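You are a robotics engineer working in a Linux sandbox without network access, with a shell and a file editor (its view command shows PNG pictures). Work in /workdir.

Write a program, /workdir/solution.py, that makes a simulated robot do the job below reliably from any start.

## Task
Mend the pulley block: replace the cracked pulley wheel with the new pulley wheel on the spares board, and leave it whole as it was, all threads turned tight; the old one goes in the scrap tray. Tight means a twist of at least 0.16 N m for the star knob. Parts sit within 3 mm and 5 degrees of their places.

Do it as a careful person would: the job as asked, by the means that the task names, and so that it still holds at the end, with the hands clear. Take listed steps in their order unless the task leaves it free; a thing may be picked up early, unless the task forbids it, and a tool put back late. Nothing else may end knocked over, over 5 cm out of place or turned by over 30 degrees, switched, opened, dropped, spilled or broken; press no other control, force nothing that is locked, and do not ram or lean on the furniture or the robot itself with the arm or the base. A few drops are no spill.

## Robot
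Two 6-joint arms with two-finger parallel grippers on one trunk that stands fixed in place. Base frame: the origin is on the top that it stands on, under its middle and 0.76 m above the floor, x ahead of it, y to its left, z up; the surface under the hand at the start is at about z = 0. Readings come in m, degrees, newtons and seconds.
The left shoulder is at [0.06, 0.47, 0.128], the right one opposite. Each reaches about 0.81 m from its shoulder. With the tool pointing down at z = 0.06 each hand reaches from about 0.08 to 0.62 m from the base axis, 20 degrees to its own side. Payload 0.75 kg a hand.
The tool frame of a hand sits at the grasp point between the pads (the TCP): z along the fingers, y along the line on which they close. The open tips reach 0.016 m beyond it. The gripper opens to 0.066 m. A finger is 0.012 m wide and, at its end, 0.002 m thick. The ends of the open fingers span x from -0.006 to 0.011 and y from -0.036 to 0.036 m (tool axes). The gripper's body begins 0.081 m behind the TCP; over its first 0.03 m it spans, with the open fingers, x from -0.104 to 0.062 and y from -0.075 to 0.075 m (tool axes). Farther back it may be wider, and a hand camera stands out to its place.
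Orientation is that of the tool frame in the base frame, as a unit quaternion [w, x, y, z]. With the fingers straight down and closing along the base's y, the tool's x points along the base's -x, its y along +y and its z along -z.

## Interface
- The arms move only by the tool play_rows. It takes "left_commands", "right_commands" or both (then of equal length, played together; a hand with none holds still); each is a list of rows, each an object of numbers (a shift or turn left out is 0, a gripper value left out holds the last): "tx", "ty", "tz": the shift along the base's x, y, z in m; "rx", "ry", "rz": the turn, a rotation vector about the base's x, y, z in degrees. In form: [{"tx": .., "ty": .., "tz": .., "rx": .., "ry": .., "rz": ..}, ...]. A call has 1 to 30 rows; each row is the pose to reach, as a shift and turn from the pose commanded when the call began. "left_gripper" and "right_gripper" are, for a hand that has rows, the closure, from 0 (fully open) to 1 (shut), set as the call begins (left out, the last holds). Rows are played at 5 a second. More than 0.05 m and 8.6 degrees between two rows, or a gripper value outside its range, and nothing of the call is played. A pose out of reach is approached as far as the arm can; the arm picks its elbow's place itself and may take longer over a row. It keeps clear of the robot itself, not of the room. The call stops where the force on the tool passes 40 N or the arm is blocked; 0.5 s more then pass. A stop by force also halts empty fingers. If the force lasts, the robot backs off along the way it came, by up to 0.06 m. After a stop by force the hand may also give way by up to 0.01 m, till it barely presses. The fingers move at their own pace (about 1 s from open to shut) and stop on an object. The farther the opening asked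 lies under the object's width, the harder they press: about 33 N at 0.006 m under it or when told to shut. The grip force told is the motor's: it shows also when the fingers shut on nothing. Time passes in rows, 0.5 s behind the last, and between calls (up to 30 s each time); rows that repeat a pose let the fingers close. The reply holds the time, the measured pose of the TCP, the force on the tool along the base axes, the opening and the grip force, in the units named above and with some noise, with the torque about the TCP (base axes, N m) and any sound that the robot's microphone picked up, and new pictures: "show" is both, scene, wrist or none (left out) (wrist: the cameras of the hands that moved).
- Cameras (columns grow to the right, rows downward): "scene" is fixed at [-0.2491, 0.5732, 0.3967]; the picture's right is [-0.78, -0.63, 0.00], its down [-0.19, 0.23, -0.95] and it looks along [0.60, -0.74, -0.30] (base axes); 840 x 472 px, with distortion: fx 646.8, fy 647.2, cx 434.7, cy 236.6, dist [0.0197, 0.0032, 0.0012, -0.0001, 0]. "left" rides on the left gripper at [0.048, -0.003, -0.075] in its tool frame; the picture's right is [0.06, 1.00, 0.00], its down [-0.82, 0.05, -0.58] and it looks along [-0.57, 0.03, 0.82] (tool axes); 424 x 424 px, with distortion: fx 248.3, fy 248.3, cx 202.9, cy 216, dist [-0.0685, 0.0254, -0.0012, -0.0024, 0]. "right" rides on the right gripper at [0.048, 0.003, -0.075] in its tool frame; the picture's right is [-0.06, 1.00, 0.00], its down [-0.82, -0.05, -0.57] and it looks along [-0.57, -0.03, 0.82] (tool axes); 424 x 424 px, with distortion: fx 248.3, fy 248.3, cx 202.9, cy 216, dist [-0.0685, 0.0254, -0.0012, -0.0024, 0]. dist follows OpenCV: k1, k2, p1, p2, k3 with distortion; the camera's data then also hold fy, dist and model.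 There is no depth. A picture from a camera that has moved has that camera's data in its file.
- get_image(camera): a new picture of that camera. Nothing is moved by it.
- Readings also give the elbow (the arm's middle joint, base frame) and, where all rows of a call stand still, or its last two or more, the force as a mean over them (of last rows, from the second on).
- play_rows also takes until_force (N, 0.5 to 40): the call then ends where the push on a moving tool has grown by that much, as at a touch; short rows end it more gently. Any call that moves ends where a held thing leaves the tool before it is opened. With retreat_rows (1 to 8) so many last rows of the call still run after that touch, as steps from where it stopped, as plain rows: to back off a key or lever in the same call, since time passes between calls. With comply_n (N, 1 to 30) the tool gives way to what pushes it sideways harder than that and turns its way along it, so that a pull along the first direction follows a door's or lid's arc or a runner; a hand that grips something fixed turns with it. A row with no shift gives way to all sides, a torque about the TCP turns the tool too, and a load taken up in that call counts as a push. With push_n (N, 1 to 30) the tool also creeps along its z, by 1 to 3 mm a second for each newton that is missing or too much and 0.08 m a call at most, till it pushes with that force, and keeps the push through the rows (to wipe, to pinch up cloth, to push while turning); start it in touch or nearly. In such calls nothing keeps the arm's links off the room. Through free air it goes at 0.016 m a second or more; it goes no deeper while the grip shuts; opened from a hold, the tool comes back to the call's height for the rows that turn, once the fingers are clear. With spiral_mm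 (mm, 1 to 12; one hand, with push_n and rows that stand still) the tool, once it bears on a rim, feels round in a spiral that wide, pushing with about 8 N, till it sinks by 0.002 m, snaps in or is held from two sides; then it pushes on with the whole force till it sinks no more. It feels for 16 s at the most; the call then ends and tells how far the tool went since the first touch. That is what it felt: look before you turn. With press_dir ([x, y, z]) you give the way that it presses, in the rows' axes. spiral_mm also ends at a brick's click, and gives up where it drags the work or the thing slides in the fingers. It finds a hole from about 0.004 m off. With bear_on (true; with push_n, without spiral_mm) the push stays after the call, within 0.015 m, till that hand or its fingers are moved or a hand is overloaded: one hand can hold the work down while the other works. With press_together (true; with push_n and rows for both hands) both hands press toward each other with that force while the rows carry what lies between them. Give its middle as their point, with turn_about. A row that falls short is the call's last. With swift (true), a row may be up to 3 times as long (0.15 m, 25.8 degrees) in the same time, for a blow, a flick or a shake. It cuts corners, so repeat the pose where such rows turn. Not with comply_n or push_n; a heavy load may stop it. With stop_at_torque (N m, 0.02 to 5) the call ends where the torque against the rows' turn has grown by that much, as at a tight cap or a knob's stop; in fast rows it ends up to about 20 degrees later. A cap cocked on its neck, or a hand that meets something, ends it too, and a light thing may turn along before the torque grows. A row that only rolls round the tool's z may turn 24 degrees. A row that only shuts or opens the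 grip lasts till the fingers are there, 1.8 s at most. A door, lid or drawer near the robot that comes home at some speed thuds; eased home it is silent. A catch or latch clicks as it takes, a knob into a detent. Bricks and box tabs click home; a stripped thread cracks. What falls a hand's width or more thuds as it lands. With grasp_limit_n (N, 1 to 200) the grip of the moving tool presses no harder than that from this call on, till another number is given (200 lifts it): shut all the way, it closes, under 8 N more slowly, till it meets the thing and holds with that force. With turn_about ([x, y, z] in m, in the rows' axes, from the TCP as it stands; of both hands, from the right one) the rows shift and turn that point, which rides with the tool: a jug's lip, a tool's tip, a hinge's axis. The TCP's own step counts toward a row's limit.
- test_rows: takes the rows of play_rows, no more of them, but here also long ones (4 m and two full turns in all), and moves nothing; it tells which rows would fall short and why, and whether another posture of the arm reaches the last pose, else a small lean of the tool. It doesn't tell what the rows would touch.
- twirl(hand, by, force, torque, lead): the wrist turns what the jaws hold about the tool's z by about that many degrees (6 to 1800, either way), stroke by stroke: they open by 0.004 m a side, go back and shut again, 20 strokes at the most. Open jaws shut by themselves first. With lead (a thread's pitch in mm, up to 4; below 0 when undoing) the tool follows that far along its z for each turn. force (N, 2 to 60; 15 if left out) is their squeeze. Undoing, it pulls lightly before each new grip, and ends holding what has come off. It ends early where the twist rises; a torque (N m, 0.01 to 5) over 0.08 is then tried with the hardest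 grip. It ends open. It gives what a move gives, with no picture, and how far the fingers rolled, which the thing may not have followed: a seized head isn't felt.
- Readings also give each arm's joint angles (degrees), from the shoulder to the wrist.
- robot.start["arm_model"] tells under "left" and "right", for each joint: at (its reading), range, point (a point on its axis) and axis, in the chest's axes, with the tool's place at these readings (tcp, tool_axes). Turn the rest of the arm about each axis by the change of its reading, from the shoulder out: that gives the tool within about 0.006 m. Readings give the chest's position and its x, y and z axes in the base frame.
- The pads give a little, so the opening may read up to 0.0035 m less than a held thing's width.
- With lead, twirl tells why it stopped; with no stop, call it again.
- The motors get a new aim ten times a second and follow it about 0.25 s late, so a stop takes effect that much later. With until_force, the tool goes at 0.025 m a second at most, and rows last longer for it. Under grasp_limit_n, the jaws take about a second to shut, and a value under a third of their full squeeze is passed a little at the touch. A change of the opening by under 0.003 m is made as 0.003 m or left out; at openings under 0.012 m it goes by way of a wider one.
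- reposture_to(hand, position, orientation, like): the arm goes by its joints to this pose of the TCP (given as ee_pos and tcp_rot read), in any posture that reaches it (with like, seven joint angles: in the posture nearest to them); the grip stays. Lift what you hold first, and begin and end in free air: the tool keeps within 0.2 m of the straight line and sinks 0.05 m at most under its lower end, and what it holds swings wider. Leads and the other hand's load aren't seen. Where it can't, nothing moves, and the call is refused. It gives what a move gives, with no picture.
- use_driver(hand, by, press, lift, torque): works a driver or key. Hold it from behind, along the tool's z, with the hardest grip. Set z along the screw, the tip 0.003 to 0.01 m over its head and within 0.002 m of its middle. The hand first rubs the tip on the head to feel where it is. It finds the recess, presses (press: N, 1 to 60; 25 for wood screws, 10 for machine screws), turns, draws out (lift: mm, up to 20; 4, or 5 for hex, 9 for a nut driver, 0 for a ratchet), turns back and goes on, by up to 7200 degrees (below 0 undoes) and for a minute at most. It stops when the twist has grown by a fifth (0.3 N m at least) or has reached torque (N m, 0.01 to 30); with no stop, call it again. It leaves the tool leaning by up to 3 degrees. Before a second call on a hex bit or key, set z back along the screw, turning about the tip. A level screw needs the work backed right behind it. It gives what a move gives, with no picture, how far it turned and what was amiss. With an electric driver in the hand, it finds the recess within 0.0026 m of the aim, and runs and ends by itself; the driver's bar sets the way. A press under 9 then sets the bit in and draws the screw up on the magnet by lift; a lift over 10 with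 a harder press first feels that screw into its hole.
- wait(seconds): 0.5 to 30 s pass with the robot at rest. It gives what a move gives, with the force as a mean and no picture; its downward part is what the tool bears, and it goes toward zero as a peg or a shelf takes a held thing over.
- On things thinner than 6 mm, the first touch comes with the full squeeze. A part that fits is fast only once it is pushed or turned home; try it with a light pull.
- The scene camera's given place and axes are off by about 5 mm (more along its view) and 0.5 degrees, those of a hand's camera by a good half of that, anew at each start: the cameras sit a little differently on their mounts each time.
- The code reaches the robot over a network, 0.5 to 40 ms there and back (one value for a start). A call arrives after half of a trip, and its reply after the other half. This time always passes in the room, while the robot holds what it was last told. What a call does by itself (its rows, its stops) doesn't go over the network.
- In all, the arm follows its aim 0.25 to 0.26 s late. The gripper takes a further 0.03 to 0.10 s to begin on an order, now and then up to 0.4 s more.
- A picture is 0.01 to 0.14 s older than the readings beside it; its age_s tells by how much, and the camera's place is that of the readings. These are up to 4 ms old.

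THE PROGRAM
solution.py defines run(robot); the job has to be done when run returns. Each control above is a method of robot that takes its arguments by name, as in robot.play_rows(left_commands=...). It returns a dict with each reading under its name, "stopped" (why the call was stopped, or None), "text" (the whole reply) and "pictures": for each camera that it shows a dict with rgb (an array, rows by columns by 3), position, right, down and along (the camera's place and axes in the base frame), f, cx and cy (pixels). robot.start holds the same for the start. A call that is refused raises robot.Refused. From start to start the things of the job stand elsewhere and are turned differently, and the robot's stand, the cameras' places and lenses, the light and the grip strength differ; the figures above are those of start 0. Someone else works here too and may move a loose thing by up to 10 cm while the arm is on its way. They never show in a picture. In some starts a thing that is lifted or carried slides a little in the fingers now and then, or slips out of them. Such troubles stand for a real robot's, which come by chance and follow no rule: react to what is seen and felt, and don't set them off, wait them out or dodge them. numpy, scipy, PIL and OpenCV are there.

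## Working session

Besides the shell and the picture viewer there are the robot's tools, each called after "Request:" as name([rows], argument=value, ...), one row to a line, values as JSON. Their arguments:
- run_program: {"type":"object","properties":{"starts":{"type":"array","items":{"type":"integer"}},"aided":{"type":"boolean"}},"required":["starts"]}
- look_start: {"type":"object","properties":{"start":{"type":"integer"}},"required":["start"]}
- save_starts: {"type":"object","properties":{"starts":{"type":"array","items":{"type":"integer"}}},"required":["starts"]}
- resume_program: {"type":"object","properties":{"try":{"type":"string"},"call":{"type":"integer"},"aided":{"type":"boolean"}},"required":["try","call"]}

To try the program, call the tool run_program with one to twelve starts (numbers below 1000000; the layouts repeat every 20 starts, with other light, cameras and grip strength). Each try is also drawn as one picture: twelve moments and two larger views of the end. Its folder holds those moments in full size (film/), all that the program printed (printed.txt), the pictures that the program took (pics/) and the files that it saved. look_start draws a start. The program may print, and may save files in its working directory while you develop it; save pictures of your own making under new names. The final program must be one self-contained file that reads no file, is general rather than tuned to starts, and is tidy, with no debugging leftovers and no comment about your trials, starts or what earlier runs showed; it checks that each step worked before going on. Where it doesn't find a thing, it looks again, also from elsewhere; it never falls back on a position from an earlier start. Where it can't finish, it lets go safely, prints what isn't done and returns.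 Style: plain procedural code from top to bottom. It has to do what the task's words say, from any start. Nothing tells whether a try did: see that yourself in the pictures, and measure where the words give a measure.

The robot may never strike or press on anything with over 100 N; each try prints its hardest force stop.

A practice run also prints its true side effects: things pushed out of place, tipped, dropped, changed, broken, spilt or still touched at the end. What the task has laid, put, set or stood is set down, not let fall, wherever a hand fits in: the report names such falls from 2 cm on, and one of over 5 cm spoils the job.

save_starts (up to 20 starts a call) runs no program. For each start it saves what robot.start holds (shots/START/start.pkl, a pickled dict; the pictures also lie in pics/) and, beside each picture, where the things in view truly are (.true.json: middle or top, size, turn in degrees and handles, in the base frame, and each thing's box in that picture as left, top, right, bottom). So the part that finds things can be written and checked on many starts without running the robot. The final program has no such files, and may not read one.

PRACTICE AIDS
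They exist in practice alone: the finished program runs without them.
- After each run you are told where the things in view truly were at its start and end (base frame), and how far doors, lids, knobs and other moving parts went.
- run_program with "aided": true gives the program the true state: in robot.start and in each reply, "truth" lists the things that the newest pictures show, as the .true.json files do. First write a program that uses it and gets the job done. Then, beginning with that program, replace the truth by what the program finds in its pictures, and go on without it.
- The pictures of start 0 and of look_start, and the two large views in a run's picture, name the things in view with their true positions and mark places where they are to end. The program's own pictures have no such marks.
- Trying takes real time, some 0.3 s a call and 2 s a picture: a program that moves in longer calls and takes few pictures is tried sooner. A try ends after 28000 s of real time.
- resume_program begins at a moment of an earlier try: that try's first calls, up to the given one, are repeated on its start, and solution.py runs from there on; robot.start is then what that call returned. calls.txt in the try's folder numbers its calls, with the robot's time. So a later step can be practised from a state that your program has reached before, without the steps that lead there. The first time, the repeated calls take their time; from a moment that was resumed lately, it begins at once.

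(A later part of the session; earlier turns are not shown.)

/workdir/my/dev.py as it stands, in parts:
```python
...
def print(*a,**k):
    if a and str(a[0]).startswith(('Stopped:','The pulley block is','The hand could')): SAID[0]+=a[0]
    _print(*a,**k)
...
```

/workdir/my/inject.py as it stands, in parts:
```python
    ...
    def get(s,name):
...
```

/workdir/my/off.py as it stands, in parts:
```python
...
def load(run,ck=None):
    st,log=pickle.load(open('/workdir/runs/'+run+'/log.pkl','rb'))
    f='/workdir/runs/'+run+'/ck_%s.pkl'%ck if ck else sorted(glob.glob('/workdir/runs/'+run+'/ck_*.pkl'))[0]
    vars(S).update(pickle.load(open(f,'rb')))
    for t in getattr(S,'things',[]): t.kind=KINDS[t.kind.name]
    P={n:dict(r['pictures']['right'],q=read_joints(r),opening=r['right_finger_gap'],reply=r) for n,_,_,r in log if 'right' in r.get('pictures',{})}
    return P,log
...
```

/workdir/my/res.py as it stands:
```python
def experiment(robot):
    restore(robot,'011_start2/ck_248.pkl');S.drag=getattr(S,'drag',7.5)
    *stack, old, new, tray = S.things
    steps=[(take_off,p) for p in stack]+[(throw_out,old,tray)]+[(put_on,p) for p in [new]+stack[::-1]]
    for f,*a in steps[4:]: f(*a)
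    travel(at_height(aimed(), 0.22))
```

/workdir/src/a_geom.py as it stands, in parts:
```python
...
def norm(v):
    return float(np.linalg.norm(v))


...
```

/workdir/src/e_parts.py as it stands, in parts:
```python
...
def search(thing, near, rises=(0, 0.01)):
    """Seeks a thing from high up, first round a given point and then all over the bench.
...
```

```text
truly, at the start (base frame, m): pulley bracket middle [0.253, -0.234, 0.038], turned -109.0 degrees; pulley wheel middle [0.27, -0.187, 0.031], turned -109.0 degrees; nylon washer middle [0.27, -0.187, 0.062], turned -109.0 degrees; pulley wheel middle [0.289, -0.507, 0.017], turned 156.0 degrees; nylon washer middle [0.237, -0.281, 0.062], turned -109.0 degrees; cover plate middle [0.253, -0.234, 0.054], turned -109.0 degrees; star knob middle [0.27, -0.187, 0.079], turned -109.0 degrees; star knob middle [0.237, -0.281, 0.079], turned -109.0 degrees; cracked pulley wheel middle [0.237, -0.281, 0.031], turned -109.0 degrees; scrap top [0.328, 0.001, 0.004], turned -89.0 degrees; shorts middle [0.539, 0.509, 0.01], its own corners (two of the hem, then the upper outer ends) [[0.277, 0.606, 0.002], [0.327, 0.375, 0.002], [0.792, 0.438, 0.014], [0.737, 0.636, 0.002]], the middle of its top edge [0.772, 0.52, 0.006], 49% lying open; sports vest middle [0.52, 0.607, 0.037], its own corners (two of the hem, then the upper outer ends) [[0.314, 0.647, 0.002], [0.743, 0.584, 0.009], [0.613, 0.615, 0.041], [0.388, 0.648, 0.04]], the middle of its top edge [0.496, 0.621, 0.072], 30% lying open; tee shirt middle [0.536, 0.31, 0.022], its own corners (two of the hem, then the upper outer ends) [[0.791, 0.196, 0.003], [0.79, 0.359, 0.009], [0.446, 0.405, 0.035], [0.435, 0.203, 0.046]], the middle of its top edge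 [0.315, 0.314, 0.008], 34% lying open; table box left latch middle [0.337, -0.577, 0.119], turned to 148.0 degrees (shut 0.0, open 150.0); spares board middle [0.296, -0.436, 0.011], turned -91.0 degrees; pulley block leaflet middle [0.577, -0.184, 0.133], turned -106.0 degrees
truly, at the end (base frame, m): pulley bracket middle [0.244, -0.239, 0.038], turned -110.0 degrees; brass spacer middle [0.261, -0.192, 0.046], turned -110.0 degrees; pulley wheel middle [0.261, -0.192, 0.031], turned -110.0 degrees; nylon washer middle [0.138, -0.116, 0.004], turned -109.0 degrees; brass spacer middle [0.227, -0.286, 0.046], turned -110.0 degrees; pulley wheel middle [0.289, -0.507, 0.017], turned 156.0 degrees; nylon washer middle [0.118, -0.17, 0.004], turned -110.0 degrees; cover plate middle [0.194, -0.217, 0.011], turned -110.0 degrees; star knob middle [0.092, -0.221, 0.013], turned -21.0 degrees; star knob middle [0.327, -0.295, 0.013], turned -19.0 degrees; cracked pulley wheel middle [0.227, -0.286, 0.031], turned -110.0 degrees; shorts middle [0.539, 0.509, 0.01], its own corners (two of the hem, then the upper outer ends) [[0.277, 0.606, 0.002], [0.327, 0.375, 0.002], [0.792, 0.438, 0.014], [0.737, 0.636, 0.002]], the middle of its top edge [0.772, 0.52, 0.006], 49% lying open; sports vest middle [0.52, 0.607, 0.037], its own corners (two of the hem, then the upper outer ends) [[0.314, 0.647, 0.002], [0.743, 0.584, 0.009], [0.613, 0.615, 0.041], [0.388, 0.648, 0.04]], the middle of its top edge [0.496, 0.621, 0.072], 30% lying open; tee shirt middle [0.536, 0.31, 0.022], its own corners (two of the hem, then the upper outer ends) [[0.791, 0.196, 0.003], [0.79, 0.359, 0.009], [0.446, 0.405, 0.035], [0.435, 0.203, 0.046]], the middle of its top edge [0.315, 0.314, 0.008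], 34% lying open; spares board middle [0.296, -0.436, 0.011], turned -91.0 degrees; pulley block leaflet middle [0.577, -0.184, 0.133], turned -106.0 degrees
truly, parts that move: table box left latch turns from 0 (shut) to 150 (open) degrees: 148 at the start, 148 to 148 on the way, 148 at the end
                                                                                                                                                                                                                                                                                                                                                                                                                                                                                                                                                                                                                                                                                                                                                                                                                                                                                                                                                                                                                                                                                                                                                                                                                                                                                                                                                                                                                                                                                                                                                                                                                                                                                                                                                                                                                                                                                                                                                                                                                                                                                                                                                                                 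                                                                                                                                                                                                                         
done Stopped: the cover plate could not be gripped. Not done: take off the cover plate, take off the spacer, throw out the cracked wheel, put on the new wh
calls 330 real 488 sim 731.9

start 29: the program ran to its end; ended at 1810 s after 823 calls; force stops 0; side effects: none; picture: runs/018_start29/film.png
truly, at the start (base frame, m): pulley bracket middle [0.258, -0.071, 0.038], turned -37.0 degrees; brass spacer middle [0.218, -0.041, 0.046], turned -37.0 degrees; pulley wheel middle [0.218, -0.041, 0.031], turned -37.0 degrees; nylon washer middle [0.218, -0.041, 0.062], turned -37.0 degrees; brass spacer middle [0.298, -0.101, 0.046], turned -37.0 degrees; pulley wheel middle [0.334, -0.416, 0.019], turned -175.0 degrees; nylon washer middle [0.298, -0.101, 0.062], turned -37.0 degrees; cover plate middle [0.258, -0.071, 0.054], turned -37.0 degrees; star knob middle [0.218, -0.041, 0.079], turned -37.0 degrees; star knob middle [0.298, -0.101, 0.079], turned -37.0 degrees; cracked pulley wheel middle [0.298, -0.101, 0.031], turned -37.0 degrees; scrap top [0.322, 0.128, 0.004], turned -93.0 degrees; scrap tray middle [0.322, 0.128, 0.016], turned -93.0 degrees; spares board middle [0.296, -0.392, 0.011], turned -107.0 degrees; pulley block leaflet middle [0.569, -0.009, 0.133], turned -98.0 degrees; table box left latch middle [0.337, -0.527, 0.119], turned to 148.0 degrees (shut 0.0, open 150.0)
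truly, at the end (base frame, m): pulley bracket middle [0.251, -0.081, 0.038], turned -36.0 degrees; brass spacer middle [0.21, -0.051, 0.046], turned -36.0 degrees; pulley wheel middle [0.21, -0.051, 0.031], turned -36.0 degrees; nylon washer middle [0.21, -0.051, 0.062], turned -37.0 degrees; brass spacer middle [0.291, -0.109, 0.046], turned -96.0 degrees; pulley wheel middle [0.291, -0.109, 0.031], turned -133.0 degrees; nylon washer middle [0.291, -0.109, 0.062], turned -37.0 degrees; cover plate middle [0.25, -0.081, 0.054], turned -36.0 degrees; star knob middle [0.21, -0.051, 0.079], turned 142.0 degrees; star knob middle [0.292, -0.11, 0.079], turned -50.0 degrees; cracked pulley wheel middle [0.315, 0.115, 0.014], turned -114.0 degrees; scrap top [0.322, 0.128, 0.004], turned -93.0 degrees; spares board middle [0.296, -0.393, 0.011], turned -106.0 degrees; table box left latch middle [0.337, -0.527, 0.119], turned to 148.0 degrees (shut 0.0, open 150.0); tee shirt middle [0.536, 0.36, 0.022], its own corners (two of the hem, then the upper outer ends) [[0.791, 0.246, 0.003], [0.791, 0.408, 0.009], [0.446, 0.455, 0.035], [0.435, 0.253, 0.046]], the middle of its top edge [0.315, 0.364, 0.008], 34% lying open; pulley block leaflet middle [0.569, -0.009, 0.133], turned -98.0 degrees
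truly, parts that move: table box left latch turns from 0 (shut) to 150 (open) degrees: 148 at the start, 148 to 148 on the way, 148 at the end
                                                                                                                                                                                                                                                                                                                                                                                                                                                                                                                                                                                                                                                                                                                                                                                                                                                                                                                                                                                                                                                                                                                                                                                                                                                                                                                                                                                                                                                                                                                                                                                                                                                                                                                                                                                                                                                                                                                                                                                                                                                                                                                                                                                                                                                                                                                                                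                                                                                                                                     
done The pulley block is mended, and the cracked wheel lies in the scrap tray.
calls 823 real 1064 sim 1810.4

start 33: the program ran to its end; ended at 1440 s after 683 calls; force stops 0; side effects: none; picture: runs/018_start33/film.png
truly, at the start (base frame, m): pulley bracket middle [0.236, -0.102, 0.038], turned -140.0 degrees; brass spacer middle [0.274, -0.07, 0.046], turned -140.0 degrees; pulley wheel middle [0.274, -0.07, 0.031], turned -140.0 degrees; nylon washer middle [0.274, -0.07, 0.062], turned -140.0 degrees; brass spacer middle [0.198, -0.134, 0.046], turned -140.0 degrees; pulley wheel middle [0.246, -0.382, 0.019], turned 0.0 degrees; nylon washer middle [0.198, -0.134, 0.062], turned -140.0 degrees; cover plate middle [0.236, -0.102, 0.054], turned -140.0 degrees; star knob middle [0.274, -0.07, 0.079], turned -140.0 degrees; star knob middle [0.198, -0.134, 0.079], turned -140.0 degrees; cracked pulley wheel middle [0.198, -0.134, 0.031], turned -140.0 degrees; scrap top [0.267, 0.137, 0.004], turned -97.0 degrees; scrap tray middle [0.267, 0.137, 0.016], turned -97.0 degrees; pulley block leaflet middle [0.522, -0.103, 0.133], turned -83.0 degrees; spares board middle [0.255, -0.346, 0.011], turned -106.0 degrees; table box left latch middle [0.287, -0.527, 0.119], turned to 148.0 degrees (shut 0.0, open 150.0)
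truly, at the end (base frame, m): pulley bracket middle [0.229, -0.111, 0.038], turned -139.0 degrees; brass spacer middle [0.267, -0.078, 0.046], turned -139.0 degrees; pulley wheel middle [0.267, -0.078, 0.031], turned -139.0 degrees; nylon washer middle [0.266, -0.078, 0.062], turned -140.0 degrees; brass spacer middle [0.191, -0.143, 0.046], turned -141.0 degrees; pulley wheel middle [0.19, -0.143, 0.031], turned -50.0 degrees; nylon washer middle [0.191, -0.143, 0.062], turned -139.0 degrees; cover plate middle [0.229, -0.11, 0.054], turned -140.0 degrees; star knob middle [0.267, -0.078, 0.079], turned 79.0 degrees; star knob middle [0.191, -0.143, 0.079], turned 82.0 degrees; cracked pulley wheel middle [0.262, 0.123, 0.014], turned -108.0 degrees; scrap top [0.267, 0.137, 0.004], turned -97.0 degrees; spares board middle [0.255, -0.346, 0.011], turned -106.0 degrees; pulley block leaflet middle [0.522, -0.103, 0.133], turned -83.0 degrees; table box left latch middle [0.287, -0.527, 0.119], turned to 148.0 degrees (shut 0.0, open 150.0); tee shirt middle [0.486, 0.36, 0.022], its own corners (two of the hem, then the upper outer ends) [[0.741, 0.246, 0.003], [0.74, 0.409, 0.009], [0.396, 0.455, 0.035], [0.385, 0.253, 0.046]], the middle of its top edge [0.265, 0.364, 0.008], 34% lying open
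truly, parts that move: table box left latch turns from 0 (shut) to 150 (open) degrees: 148 at the start, 148 to 148 on the way, 148 at the end
                                                                                                                                                                                                                                                                                                                                                                                                                                                                                                                                                                                                                                                                                                                                                                                                                                                                                                                                                                                                                                                                                                                                                                                                                                                                                                                                                                                                                                                                                                                                                                                                                                                                                                                                                                                                                                                                                                                                                                                                                                                                                                                                                                                                                                                                                                                                                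                                                                                                                                      
done The pulley block is mended, and the cracked wheel lies in the scrap tray.
calls 683 real 852 sim 1439.8

start 38: the program ran to its end; ended at 997 s after 465 calls; force stops 0; side effects: none; picture: runs/018_start38/film.png
truly, at the start (base frame, m): pulley bracket middle [0.259, -0.304, 0.038], turned -118.0 degrees; brass spacer middle [0.283, -0.26, 0.046], turned -118.0 degrees; pulley wheel middle [0.283, -0.26, 0.031], turned -118.0 degrees; nylon washer middle [0.283, -0.26, 0.062], turned -118.0 degrees; brass spacer middle [0.236, -0.349, 0.046], turned -118.0 degrees; pulley wheel middle [0.311, -0.596, 0.019], turned -154.0 degrees; nylon washer middle [0.236, -0.349, 0.062], turned -118.0 degrees; cover plate middle [0.259, -0.304, 0.054], turned -118.0 degrees; star knob middle [0.283, -0.26, 0.079], turned -118.0 degrees; star knob middle [0.236, -0.349, 0.079], turned -118.0 degrees; cracked pulley wheel middle [0.236, -0.349, 0.031], turned -118.0 degrees; sports vest middle [0.47, 0.507, 0.037], its own corners (two of the hem, then the upper outer ends) [[0.264, 0.547, 0.002], [0.693, 0.484, 0.009], [0.563, 0.515, 0.041], [0.338, 0.548, 0.04]], the middle of its top edge [0.446, 0.521, 0.072], 30% lying open; shorts middle [0.489, 0.409, 0.01], its own corners (two of the hem, then the upper outer ends) [[0.227, 0.506, 0.002], [0.277, 0.275, 0.002], [0.742, 0.338, 0.014], [0.687, 0.536, 0.002]], the middle of its top edge [0.722, 0.419, 0.006], 49% lying open; pulley block leaflet middle [0.525, -0.298, 0.133], turned -99.0 degrees; spares board middle [0.253, -0.547, 0.011], turned -87.0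 degrees; table box left latch middle [0.287, -0.677, 0.119], turned to 148.0 degrees (shut 0.0, open 150.0)
truly, at the end (base frame, m): pulley bracket middle [0.253, -0.307, 0.038], turned -118.0 degrees; brass spacer middle [0.277, -0.263, 0.046], turned -118.0 degrees; pulley wheel middle [0.277, -0.263, 0.031], turned -118.0 degrees; nylon washer middle [0.271, -0.255, 0.07], turned -151.0 degrees; brass spacer middle [0.229, -0.351, 0.046], turned -118.0 degrees; pulley wheel middle [0.229, -0.351, 0.031], turned 167.0 degrees; nylon washer middle [0.159, -0.177, 0.004], turned -118.0 degrees; cover plate middle [0.252, -0.307, 0.054], turned -118.0 degrees; star knob middle [0.338, -0.351, 0.013], turned -28.0 degrees; star knob middle [0.123, -0.225, 0.013], turned -27.0 degrees; cracked pulley wheel middle [0.262, -0.044, 0.014], turned -115.0 degrees; scrap top [0.269, -0.03, 0.004], turned -93.0 degrees; sports vest middle [0.47, 0.507, 0.037], its own corners (two of the hem, then the upper outer ends) [[0.264, 0.547, 0.002], [0.693, 0.484, 0.009], [0.563, 0.515, 0.041], [0.338, 0.548, 0.04]], the middle of its top edge [0.446, 0.521, 0.072], 30% lying open; pulley block leaflet middle [0.525, -0.298, 0.133], turned -99.0 degrees; shorts middle [0.489, 0.409, 0.01], its own corners (two of the hem, then the upper outer ends) [[0.227, 0.506, 0.002], [0.277, 0.275, 0.002], [0.742, 0.338, 0.014], [0.687, 0.536, 0.002]], the middle of its top edge [0.722, 0.419, 0.006], 49% lying open; scrap tray middle [0.269, -0.03, 0.016], turned -93.0 degrees
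truly, parts that move: table box left latch turns from 0 (shut) to 150 (open) degrees: 148 at the start, 148 to 148 on the way, 148 at the end
                                                                                                                                                                                                                                                                                                                                                                                                                                                                                                                                                                                                                                                                                                                                                                                                                                                                                                                                                                                                                                                                                                                                                                                                                                                                                                                                                                                                                                                                                                                                                                                                                                                                                                                                                                                                                                                                                                                                                                                                                                                                                                                                                                                                                                                                                                                                                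                                                          
done Stopped: the washer was not found. Not done: put on the washer, put on the washer, screw on the star knob, screw on the star knob, throw out the crack
calls 465 real 603 sim 997.1
```

```bash
cd /workdir && cat > my/drops.py <<'E'
import sys,pickle,re,glob,numpy as np
np.set_printoptions(precision=0,suppress=True,linewidth=200)
TRUE={'star knob':'star knob','washer':'nylon washer','spacer':'brass spacer','cover plate':'cover plate','cracked wheel':'cracked pulley wheel','new wheel':'pulley wheel'}
for d in sorted(glob.glob('runs/%s_start*'%sys.argv[1])):
    st,log=pickle.load(open(d+'/log.pkl','rb'));L=[l for l in open(d+'/printed.txt') if l.strip()]
    print('==',d,L[-2][:70].strip())
    for i,l in enumerate(L):
        m=re.match(r' *(\d+) > find_dropped\((.*)\)',l)
        if not m: continue
        n=int(m.group(1));name=m.group(2);inj=L[i-1].startswith('INJ')
        nxt=next((int(x.split()[0]) for x in L[i+1:] if re.match(r'\d+ > (take_off|put_on|throw_out|screw_on)',x)),len(log))
        p=np.array(log[n-1][3]['right_ee_pos']);best=None
        for k in range(n,min(nxt+1,len(log)+1)):
            t=log[k-1][3].get('truth',[]);b=[x for x in t if x['name']=='pulley bracket']
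            if b: B=b[0]
            t=[x for x in t if x['name']==TRUE[name] and (best is None or np.linalg.norm(np.subtract(x['centre'],best['centre']))<.03)]
            if t: best=min(t,key=lambda x:np.linalg.norm(np.subtract(x['centre'],p)[:2]))
        a=np.radians(B['yaw']+180);R=np.array([[np.cos(a),np.sin(a),0],[-np.sin(a),np.cos(a),0],[0,0,1]]);f=lambda c:R@(np.subtract(c,B['centre'])*[1,1,0])*1000+[0,0,c[2]*1000]
        print(' ',n,'inj' if inj else 'REAL',name,'hand',f(p),'->',best and f(best['centre']),'tilt',best and best['tilt'],'search calls',nxt-n)
E
python3 my/drops.py 018
```

```text
== runs/018_start20 done Stopped: the star knob was not found. Not done: screw on the star
  508 inj washer hand [-101.   43.  125.] -> [-144.   55.    4.] tilt 0 search calls 7
  560 inj star knob hand [  7. -44. 126.] -> [ 35. -94.  13.] tilt 0 search calls 38
== runs/018_start21 done Stopped: the star knob was not found. Not done: take off the star
  105 inj star knob hand [-56. -90.  80.] -> [-59. -69.  13.] tilt 180 search calls 46
== runs/018_start24 done Stopped: the spacer was not found. Not done: put on the spacer, p
  113 inj star knob hand [ 83. 120. 123.] -> [ 74. 116.  13.] tilt 0 search calls 7
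  334 inj cracked wheel hand [247. 178. 114.] -> [235. 173.  14.] tilt 0 search calls 7
  383 inj new wheel hand [-101.  -40.  125.] -> [-133.  -64.   10.] tilt 0 search calls 7
  438 inj spacer hand [-47.  -1. 109.] -> [-49.   0.  46.] tilt 0 search calls 45
== runs/018_start26 done The pulley block is mended, and the cracked wheel lies in the scr
  116 inj star knob hand [-56.  -1. 124.] -> [-50.  -0.  87.] tilt 0 search calls 7
  261 inj washer hand [  4.  95. 125.] -> [-18.  61.   4.] tilt 0 search calls 7
  508 inj washer hand [ -1.  43. 123.] -> [-33.  79.   4.] tilt 0 search calls 7
  561 inj washer hand [-51.  -5. 118.] -> [-49.   0.  62.] tilt 0 search calls 7
  612 inj star knob hand [ 17.  46. 126.] -> [14. 63. 13.] tilt 0 search calls 7
== runs/018_start27 done Stopped: the cover plate could not be gripped. Not done: take off
  251 inj cover plate hand [  8.  84. 121.] -> [ 3. 52. 12.] tilt 32 search calls 7
== runs/018_start29 done The pulley block is mended, and the cracked wheel lies in the scr
  111 inj star knob hand [-97.  68. 126.] -> [-128.  168.   13.] tilt 0 search calls 7
  231 inj star knob hand [ 50.   3. 123.] -> [50.  0. 87.] tilt 0 search calls 7
  279 inj washer hand [-48.   6. 123.] -> [-51.   0.  62.] tilt 0 search calls 7
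  364 inj spacer hand [-40. 115. 127.] -> [-46.  69.   5.] tilt 0 search calls 7
  551 inj washer hand [-48.  -2. 104.] -> [-51.   0.  62.] tilt 0 search calls 7
  605 inj star knob hand [ 20. 117. 124.] -> [ 21. 149.  13.] tilt 0 search calls 7
== runs/018_start33 done The pulley block is mended, and the cracked wheel lies in the scr
  323 inj new wheel hand [-143. -164.  127.] -> [-172. -211.   19.] tilt 0 search calls 7
== runs/018_start38 done Stopped: the washer was not found. Not done: put on the washer, p
  364 inj cover plate hand [  3.  -0. 105.] -> [ 0.  0. 54.] tilt 0 search calls 7
  416 inj washer hand [ 54.   2. 116.] -> [54.  9. 70.] tilt 90 search calls 49
```

```bash
cd /workdir && cat > my/holds.py <<'E'
import sys,re,glob,numpy as np
# changes of the measured hold within one carry, and odd first holds
for d in sorted(sum([glob.glob('runs/%s_start*'%r) for r in sys.argv[1:]],[])):
    last=None
    for l in open(d+'/printed.txt'):
        if re.search(r'> (try_to_take|unscrew)',l): last=None
        m=re.match(r' *(\d+) check_hold\((.*)\) -> pic <\[(.*)\] y(\S+) t(\S+)>',l)
        if m:
            v=np.r_[np.array(m.group(3).split(),float),float(m.group(5))]
            odd=last is None and (abs(v[2]-19.2)>2.5 or (abs(v[3]-180)>4 and 'wheel' not in m.group(2)))
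            if odd or last is not None and (abs(v-last)>[1.8,1.8,1.8,3.5]).any(): print(d[5:],m.group(1),m.group(2),last,'->',v)
            last=v
E
python3 my/holds.py 014 015 017 018 | cut -c1-140
```

```text
015_start0 345 new wheel [2.900e+00 1.000e-01 2.050e+01 1.799e+02] -> [2.800e+00 1.000e-01 2.260e+01 1.796e+02]
015_start0 452 washer [  3.1   0.2  18.2 179.8] -> [  2.6  -0.4  19.3 172.8]
015_start11 355 spacer None -> [  2.6   0.2  17.7 175.4]
015_start13 375 spacer [  5.2   0.2  21.4 179. ] -> [ 10.8   2.   17.9 153.9]
015_start14 568 star knob None -> [-0.000e+00 -1.000e-01  1.630e+01  1.796e+02]
015_start15 334 new wheel None -> [  3.5   0.   28.2 179.4]
015_start15 478 cover plate [ 2.500e+00 -1.000e-01  1.840e+01  1.796e+02] -> [ 2.900e+00 -1.000e-01  2.220e+01  1.794e+02]
015_start15 574 washer [  4.3   0.   19.1 179.8] -> [  1.1  -0.   24.6 165.8]
015_start6 413 cover plate [ 3.300e+00 -1.000e-01  1.830e+01  1.795e+02] -> [  8.4  -0.   18.3 179.3]
015_start9 376 spacer [  2.8  -0.2  18.4 179.7] -> [2.600e+00 1.000e-01 2.410e+01 1.778e+02]
015_start9 442 cover plate [  3.3  -0.3  19.  179.2] -> [ -3.3  -0.3  19.  179.4]
017_start16 217 washer None -> [ 2.600e+00 -1.000e-01  2.100e+01  1.748e+02]
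017_start16 403 spacer [ 2.900e+00 -1.000e-01  1.860e+01  1.797e+02] -> [3.600e+00 1.000e-01 1.660e+01 1.775e+02]
017_start16 437 cover plate [2.900e+00 1.000e-01 1.720e+01 1.791e+02] -> [-8.600e+00  1.000e-01  1.690e+01  1.791e+02]
017_start17 448 washer [ 2.900e+00 -1.000e-01  1.850e+01  1.799e+02] -> [  3.1   0.   20.5 175.3]
017_start2 374 spacer [ 2.500e+00 -1.000e-01  1.860e+01  1.792e+02] -> [  3.3   0.   16.5 177.6]
017_start3 256 cover plate None -> [2.000e+00 1.000e-01 1.550e+01 1.792e+02]
017_start32 368 cover plate [ 2.700e+00 -1.000e-01  1.890e+01  1.797e+02] -> [ 2.600e+00 -1.000e-01  2.260e+01  1.797e+02]
017_start4 404 washer None -> [2.500e+00 1.000e-01 1.650e+01 1.798e+02]
018_start26 487 cover plate [  1.9   0.2  19.8 179.4] -> [ -0.3   0.2  19.7 179.4]
018_start27 212 washer None -> [ 3.700e+00 -1.000e-01  1.850e+01  1.745e+02]
018_start33 395 spacer [  5.1  -0.3  16.8 179.1] -> [  8.3   1.7  16.7 179.1]
018_start33 449 washer [  2.4  -0.2  17.6 179.7] -> [  2.6   0.4  17.  170.2]
```

```bash
cd /workdir && for e in 015_start0:345 015_start13:375 015_start15:574 015_start6:413 015_start9:376 015_start9:442 017_start16:437 017_start32:368 017_start3:256 018_start33:395 017_start3:586 015_start14:568; do r=${e%:*}; n=${e#*:}; echo -n "$r "; grep -E "^ *$n find" runs/$r/printed.txt | sed 's/^ *//' | cut -c1-190; done
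```

```text
015_start0 345 find(new wheel, pic, <[ 225.4 -116.7   86.7] y98 t0.3>, 0.008, 6) -> <[ 225.4 -116.7   84.5] y98 t0.7> 75 0.76 true-est [1.6 2.5 0.5] yaw -82.0 tilt 1
015_start13 375 find(spacer, pic, <[ 199.4 -138.1   41.2] y40 t0.2>, 0.008, 6) -> <[ 193.9 -140.1   44.6] y41 t24.9> 24 0.80 true-est [ 1.4  5.  -2.7] yaw -140.0 tilt 1
015_start15 574 find(washer, pic, <[316.6 -54.8  59.5] y66 t0.3>, 0.008, 6) -> <[317.9 -52.   54. ] y67 t14.4> 31 0.89 true-est [ 6.5 -1.8  4.1] yaw -114.0 tilt 0
015_start6 413 find(cover plate, pic, <[ 268.6 -111.1   50.1] y87 t0.3>, 0.008, 6) -> <[ 268.3 -116.3   50.2] y87 t0.2> 47 0.80 true-est [-0.3  0.3 -0.2] yaw -94.0 tilt 0
015_start9 376 find(spacer, pic, <[ 297.3 -101.8   86.9] y144 t0.2>, 0.008, 6) -> <[ 297.1 -102.    81.2] y144 t2.2> 38 0.86 true-est [ 0.8 -1.2 -0.7] yaw -36.0 tilt 0
015_start9 442 find(cover plate, pic, <[255.  -70.2  49.5] y143 t0.2>, 0.008, 6) -> <[249.7 -66.3  49.3] y143 t0.2> 51 0.72 true-est [ 6.3 -5.7  0.7] yaw -37.0 tilt 0
017_start16 437 find(cover plate, pic, <[ 285.1 -125.1   51. ] y112 t0.2>, 0.008, 6) -> <[ 280.7 -114.5   51.1] y112 t0.2> 49 0.66 true-est [  8.3 -14.5  -1.1] yaw -68.0 tilt 1
017_start32 368 find(cover plate, pic, <[ 207.7 -169.7   86.5] y120 t0.5>, 0.008, 6) -> <[ 207.6 -169.7   82.8] y120 t1.1> 79 0.92 true-est [ 0.3 -8.4 -0.8] yaw -61.0 tilt 1
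017_start3 256 find(cover plate, pic, <[269.4 -71.9  41.3] y122 t0.7>, 0.008, 6) -> <[269.4 -72.1  41.2] y122 t0.4> 69 0.80 true-est [ 6.6 -2.9  0.8] yaw -59.0 tilt 1
018_start33 395 find(spacer, pic, <[ 196.3 -141.7   41.4] y41 t0.1>, 0.008, 6) -> <[ 192.6 -142.3   41.4] y41 t0.1> 18 0.62 true-est [1.4 3.3 0.1] yaw -139.0 tilt 1
017_start3 586 find(star knob, pic, <[ 196.  -134.3   86.2] y-127 t0.6>, 0.008, 6) -> <[ 196.1 -134.2   86.3] y-127 t0.7> 58 0.97 true-est [ 4.8 -1.9 -0.1] yaw -158.0 tilt 1
015_start14 568 find(star knob, pic, <[278.1 -28.6  11. ] y67 t0.3>, 0.008, 6) -> <[278.3 -28.5  11.2] y67 t0.3> 51 0.86 true-est [-9.2  0.5  0.1] yaw -23.0 tilt 0
```

```bash
cd /workdir && grep -v '^ *$' runs/018_start27/printed.txt | awk '$1>=251' | grep -vE '> locate|> sight|track_block|settle' | cut -c1-170 | head -34; python3 - <<'E'
import pickle,cv2,numpy as np
ims=[]
for run,ns in (('018_start21',[108,110]),('018_start24',[441,443]),('018_start27',[254,258]),('018_start38',[419,421])):
    st,log=pickle.load(open('runs/'+run+'/log.pkl','rb'))
    P={n:r['pictures']['right']['rgb'] for n,_,_,r in log if 'right' in r.get('pictures',{})}
    for n in ns:
        n=min(P,key=lambda k:abs(k-n-1));im=P[n][...,::-1].copy();cv2.putText(im,run[4:]+' %d'%n,(4,16),0,.55,(0,255,255),1);ims.append(im)
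cv2.imwrite('my/z.png',np.vstack([np.hstack(ims[:4]),np.hstack(ims[4:])]))
E
```

```text
INJECTED 251 cover plate <[ 10.5  85.4 123.8] y-180 t179.9> [([0.196, -0.218, 0.012], -110.0, 32)]
251 > find_dropped(cover plate)
 252 grip(0) -> None hand [ 10.5  85.5 123.8] h0 z[0.  0.1] q7 -3 gap 0.0 F[1.4, 3.8, -2.0] M[0.27, -0.14, 0.02]
  253 grip(0.0552) -> None hand [ 10.8  85.4 123.8] h0 z[0.1 0.2] q7 -3 gap 54.7 F[-0.4, -0.1, -0.1] M[0.18, -0.02, -0.01]
 254 release() -> None 75.2 75.4
 254 > search(cover plate, [ 0.17 -0.2   0.11], [0.   0.01 0.02 0.04 0.05 0.06 0.07])
  256 find(cover plate, pic, <[ 169.3 -203.1    0. ] y0 t0.0>, 0.2, 180, 0.0032, 0.4, [0.   0.01 0.02 0.04 0.05 0.06 0.07]) -> <[ 195.1 -215.1    5.6] y70 t26.6> 91 0.81 
  258 find(cover plate, pic, <[ 195.1 -215.1    5.6] y70 t26.6>, 0.02, 12) -> <[ 195.9 -215.4    5.1] y70 t26.6> 81 0.72 true-est [-1.6 -2.   3.3] yaw -110.0 tilt 32
258 > take_off(cover plate)
 258 > take(cover plate)
   260 find(cover plate, pic, <[ 195.9 -215.4    5.1] y70 t26.6>, 0.02, 12) -> <[ 196.  -215.3    5.1] y70 t26.7> 84 0.75 true-est [-1.7 -2.1  3.4] yaw -110.0 tilt 32
  260 choose_grasp(cover plate, 70.13, 0) -> [..] 70 0
  260 > drag_clear(cover plate)
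   261 grip(0) -> None hand [ -5.   56.2 197. ] h0 z[-0.3 -0.2] q7 -9 gap 0.0 F[1.9, 1.2, 2.7] M[-0.2, 0.16, 0.01]
   263 creep(0.0265) -> 0.006372 hand [10.6 54.1 32.9] h-1 z[0.7 0.5] q7 -9 gap 0.0 F[-4.0, -0.6, 22.5] M[-0.46, 0.24, 0.01]
   265 creep(0.04628, 0.004) -> 0.0006303 hand [-3.6 86.3 45.7] h-0 z[-0.   0.2] q7 -3 gap 0.0 F[-1.6, 0.7, -8.5] M[0.28, -0.13, 0.06]
   267 find(cover plate, pic, <[ 161.  -215.3    0. ] y70 t0.0>, 0.02, 12) -> None 23 0.24
   267 > search(cover plate, [ 0.16 -0.22  0.  ])
    269 find(cover plate, pic, <[ 161.  -215.3    0. ] y0 t0.0>, 0.2, 180, 0.0032, 0.4, [..]) -> <[ 195.4 -215.     7.1] y70 t25.2> 92 0.88 true-est [-1.  -2.4  1.3] yaw 
    271 find(cover plate, pic, <[ 195.4 -215.     7.1] y70 t25.2>, 0.02, 12) -> <[ 195.3 -215.6    6.9] y70 t25.3> 68 0.77 true-est [-0.9 -1.9  1.5] yaw -110.0 tilt 31
  271 choose_grasp(cover plate, 70.13, 0) -> [..] 70 0
  271 > drag_clear(cover plate)
   272 grip(0) -> None hand [ -4.6  57.1 200.4] h0 z[ 0.1 -0.3] q7 -9 gap 0.0 F[0.3, 0.0, 4.3] M[-0.2, 0.18, 0.05]
   274 creep(0.02841) -> 0.004572 hand [ 9.9 54.5 33. ] h-0 z[0.8 0. ] q7 -9 gap 0.0 F[-3.0, -1.3, 14.3] M[-0.31, 0.26, -0.04]
   276 creep(0.04628, 0.004) -> 0.0002171 hand [-4.3 87.  46.1] h-0 z[ 0.1 -0.2] q7 -2 gap 0.0 F[0.7, -1.4, -8.5] M[0.28, -0.07, 0.02]
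   278 find(cover plate, pic, <[ 160.3 -215.6    0. ] y70 t0.0>, 0.02, 12) -> None 26 0.26
   278 > search(cover plate, [ 0.16 -0.22  0.  ])
    280 find(cover plate, pic, <[ 160.3 -215.6    0. ] y0 t0.0>, 0.2, 180, 0.0032, 0.4, [..]) -> <[ 195.5 -214.9    7.2] y70 t24.6> 93 0.87 true-est [-1.1 -2.5  1.2] yaw 
    282 find(cover plate, pic, <[ 195.5 -214.9    7.2] y70 t24.6>, 0.02, 12) -> <[ 195.5 -215.6    7. ] y70 t24.7> 59 0.69 true-est [-1.  -1.8  1.4] yaw -110.0 tilt 31
  282 choose_grasp(cover plate, 105.1, 0) -> [..] 70 0
  282 > try_to_take(cover plate, 69.84, 0)
   283 grip(0.0498) -> None hand [ -3.6  57.6 199.5] h0 z[-0.3 -0.2] q7 -9 gap 50.3 F[1.7, 2.7, 3.3] M[-0.29, 0.1, 0.04]
   285 creep(0.05225, 0.002) -> 0.001463 hand [ 6.3 55.1 50.8] h-1 z[-0.3  0.1] q7 -8 gap 50.3 F[-0.7, 1.1, -7.5] M[0.25, -0.21, 0.04]
   286 find(cover plate, pic, <[ 195.5 -215.6    7. ] y70 t24.7>, 0.01) -> None 60 0.62
```

View /workdir/my/z.png

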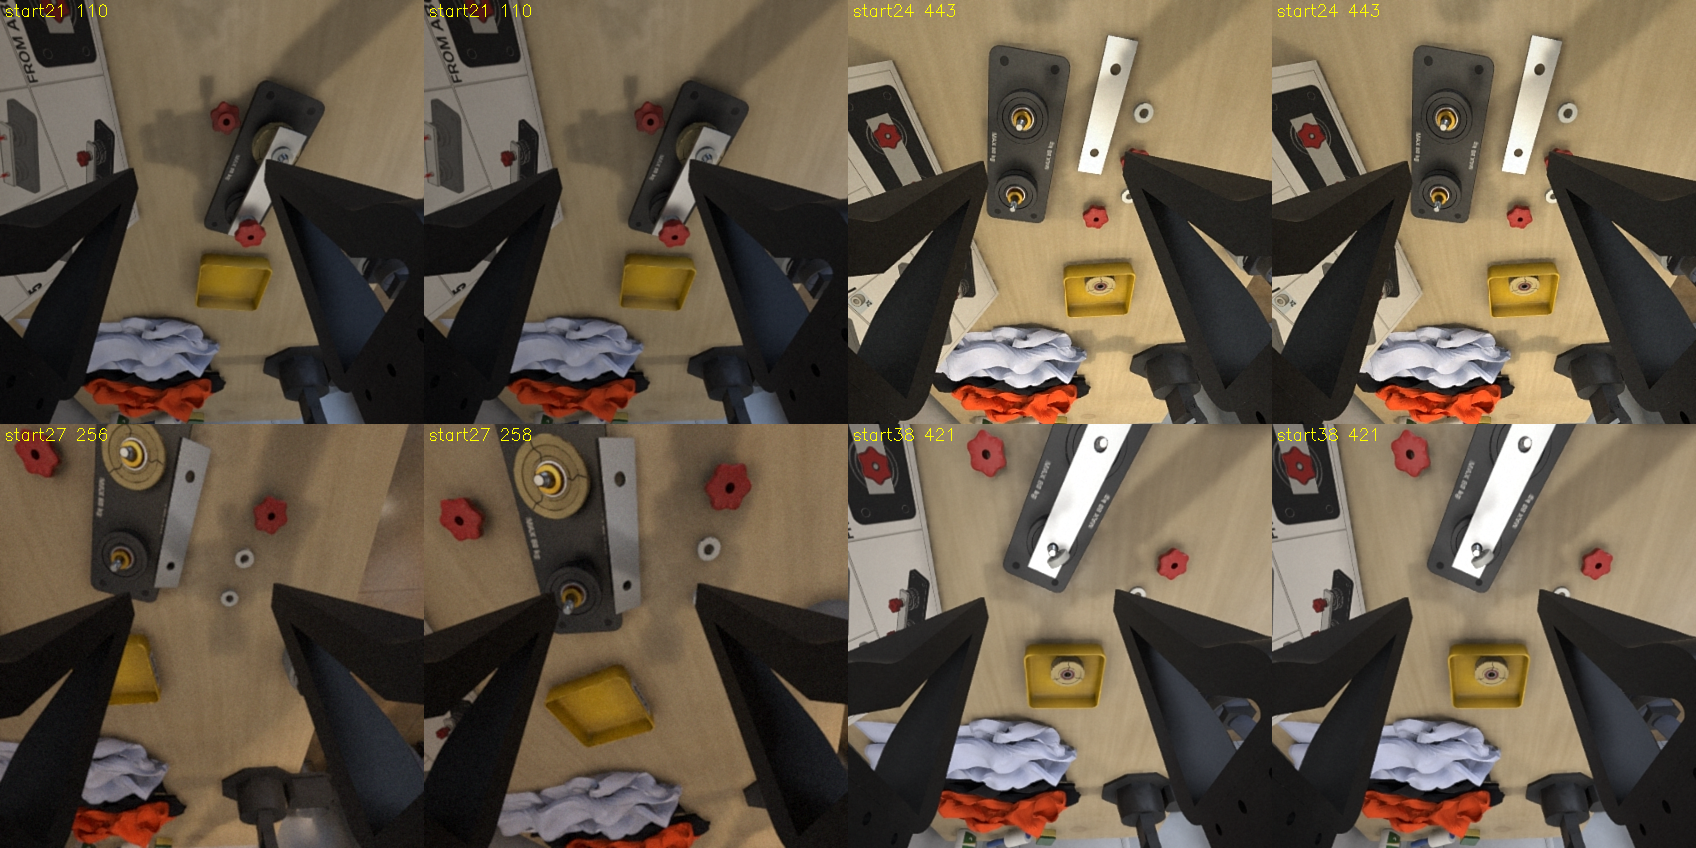

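```bash
cd /workdir && wc -l src/*.py && cat mk.sh && cat my/r.sh
```

```text
  261 src/a_geom.py
  122 src/b_fit.py
  213 src/c_move.py
  136 src/d_block.py
  219 src/e_parts.py
   66 src/f_bench.py
  270 src/g_handle.py
  114 src/h_knob.py
  153 src/z_run.py
 1554 total
#!/bin/sh
# mk.sh EXPERIMENT.py : dev build
cd /workdir; cat src/[a-z]_*.py my/dev.py $1 > solution.py; python3 -m py_compile solution.py
#!/bin/sh
# r.sh RUN CALL STEP [extra.py] : dev build that resumes the job at a checkpoint
cd /workdir; cat > my/res.py <<F
def experiment(robot):
    def ready(robot):
        restore(robot,'$1/ck_$2.pkl');S.stopped=False
        return S.things[:6],S.things[6],S.things[-1],S.things[-2]
    whole=plan
    globals().update(get_ready=ready,plan=lambda *a:whole(*a)[$3])
    real_run(robot)
F
./mk.sh "$4 my/res.py"
```

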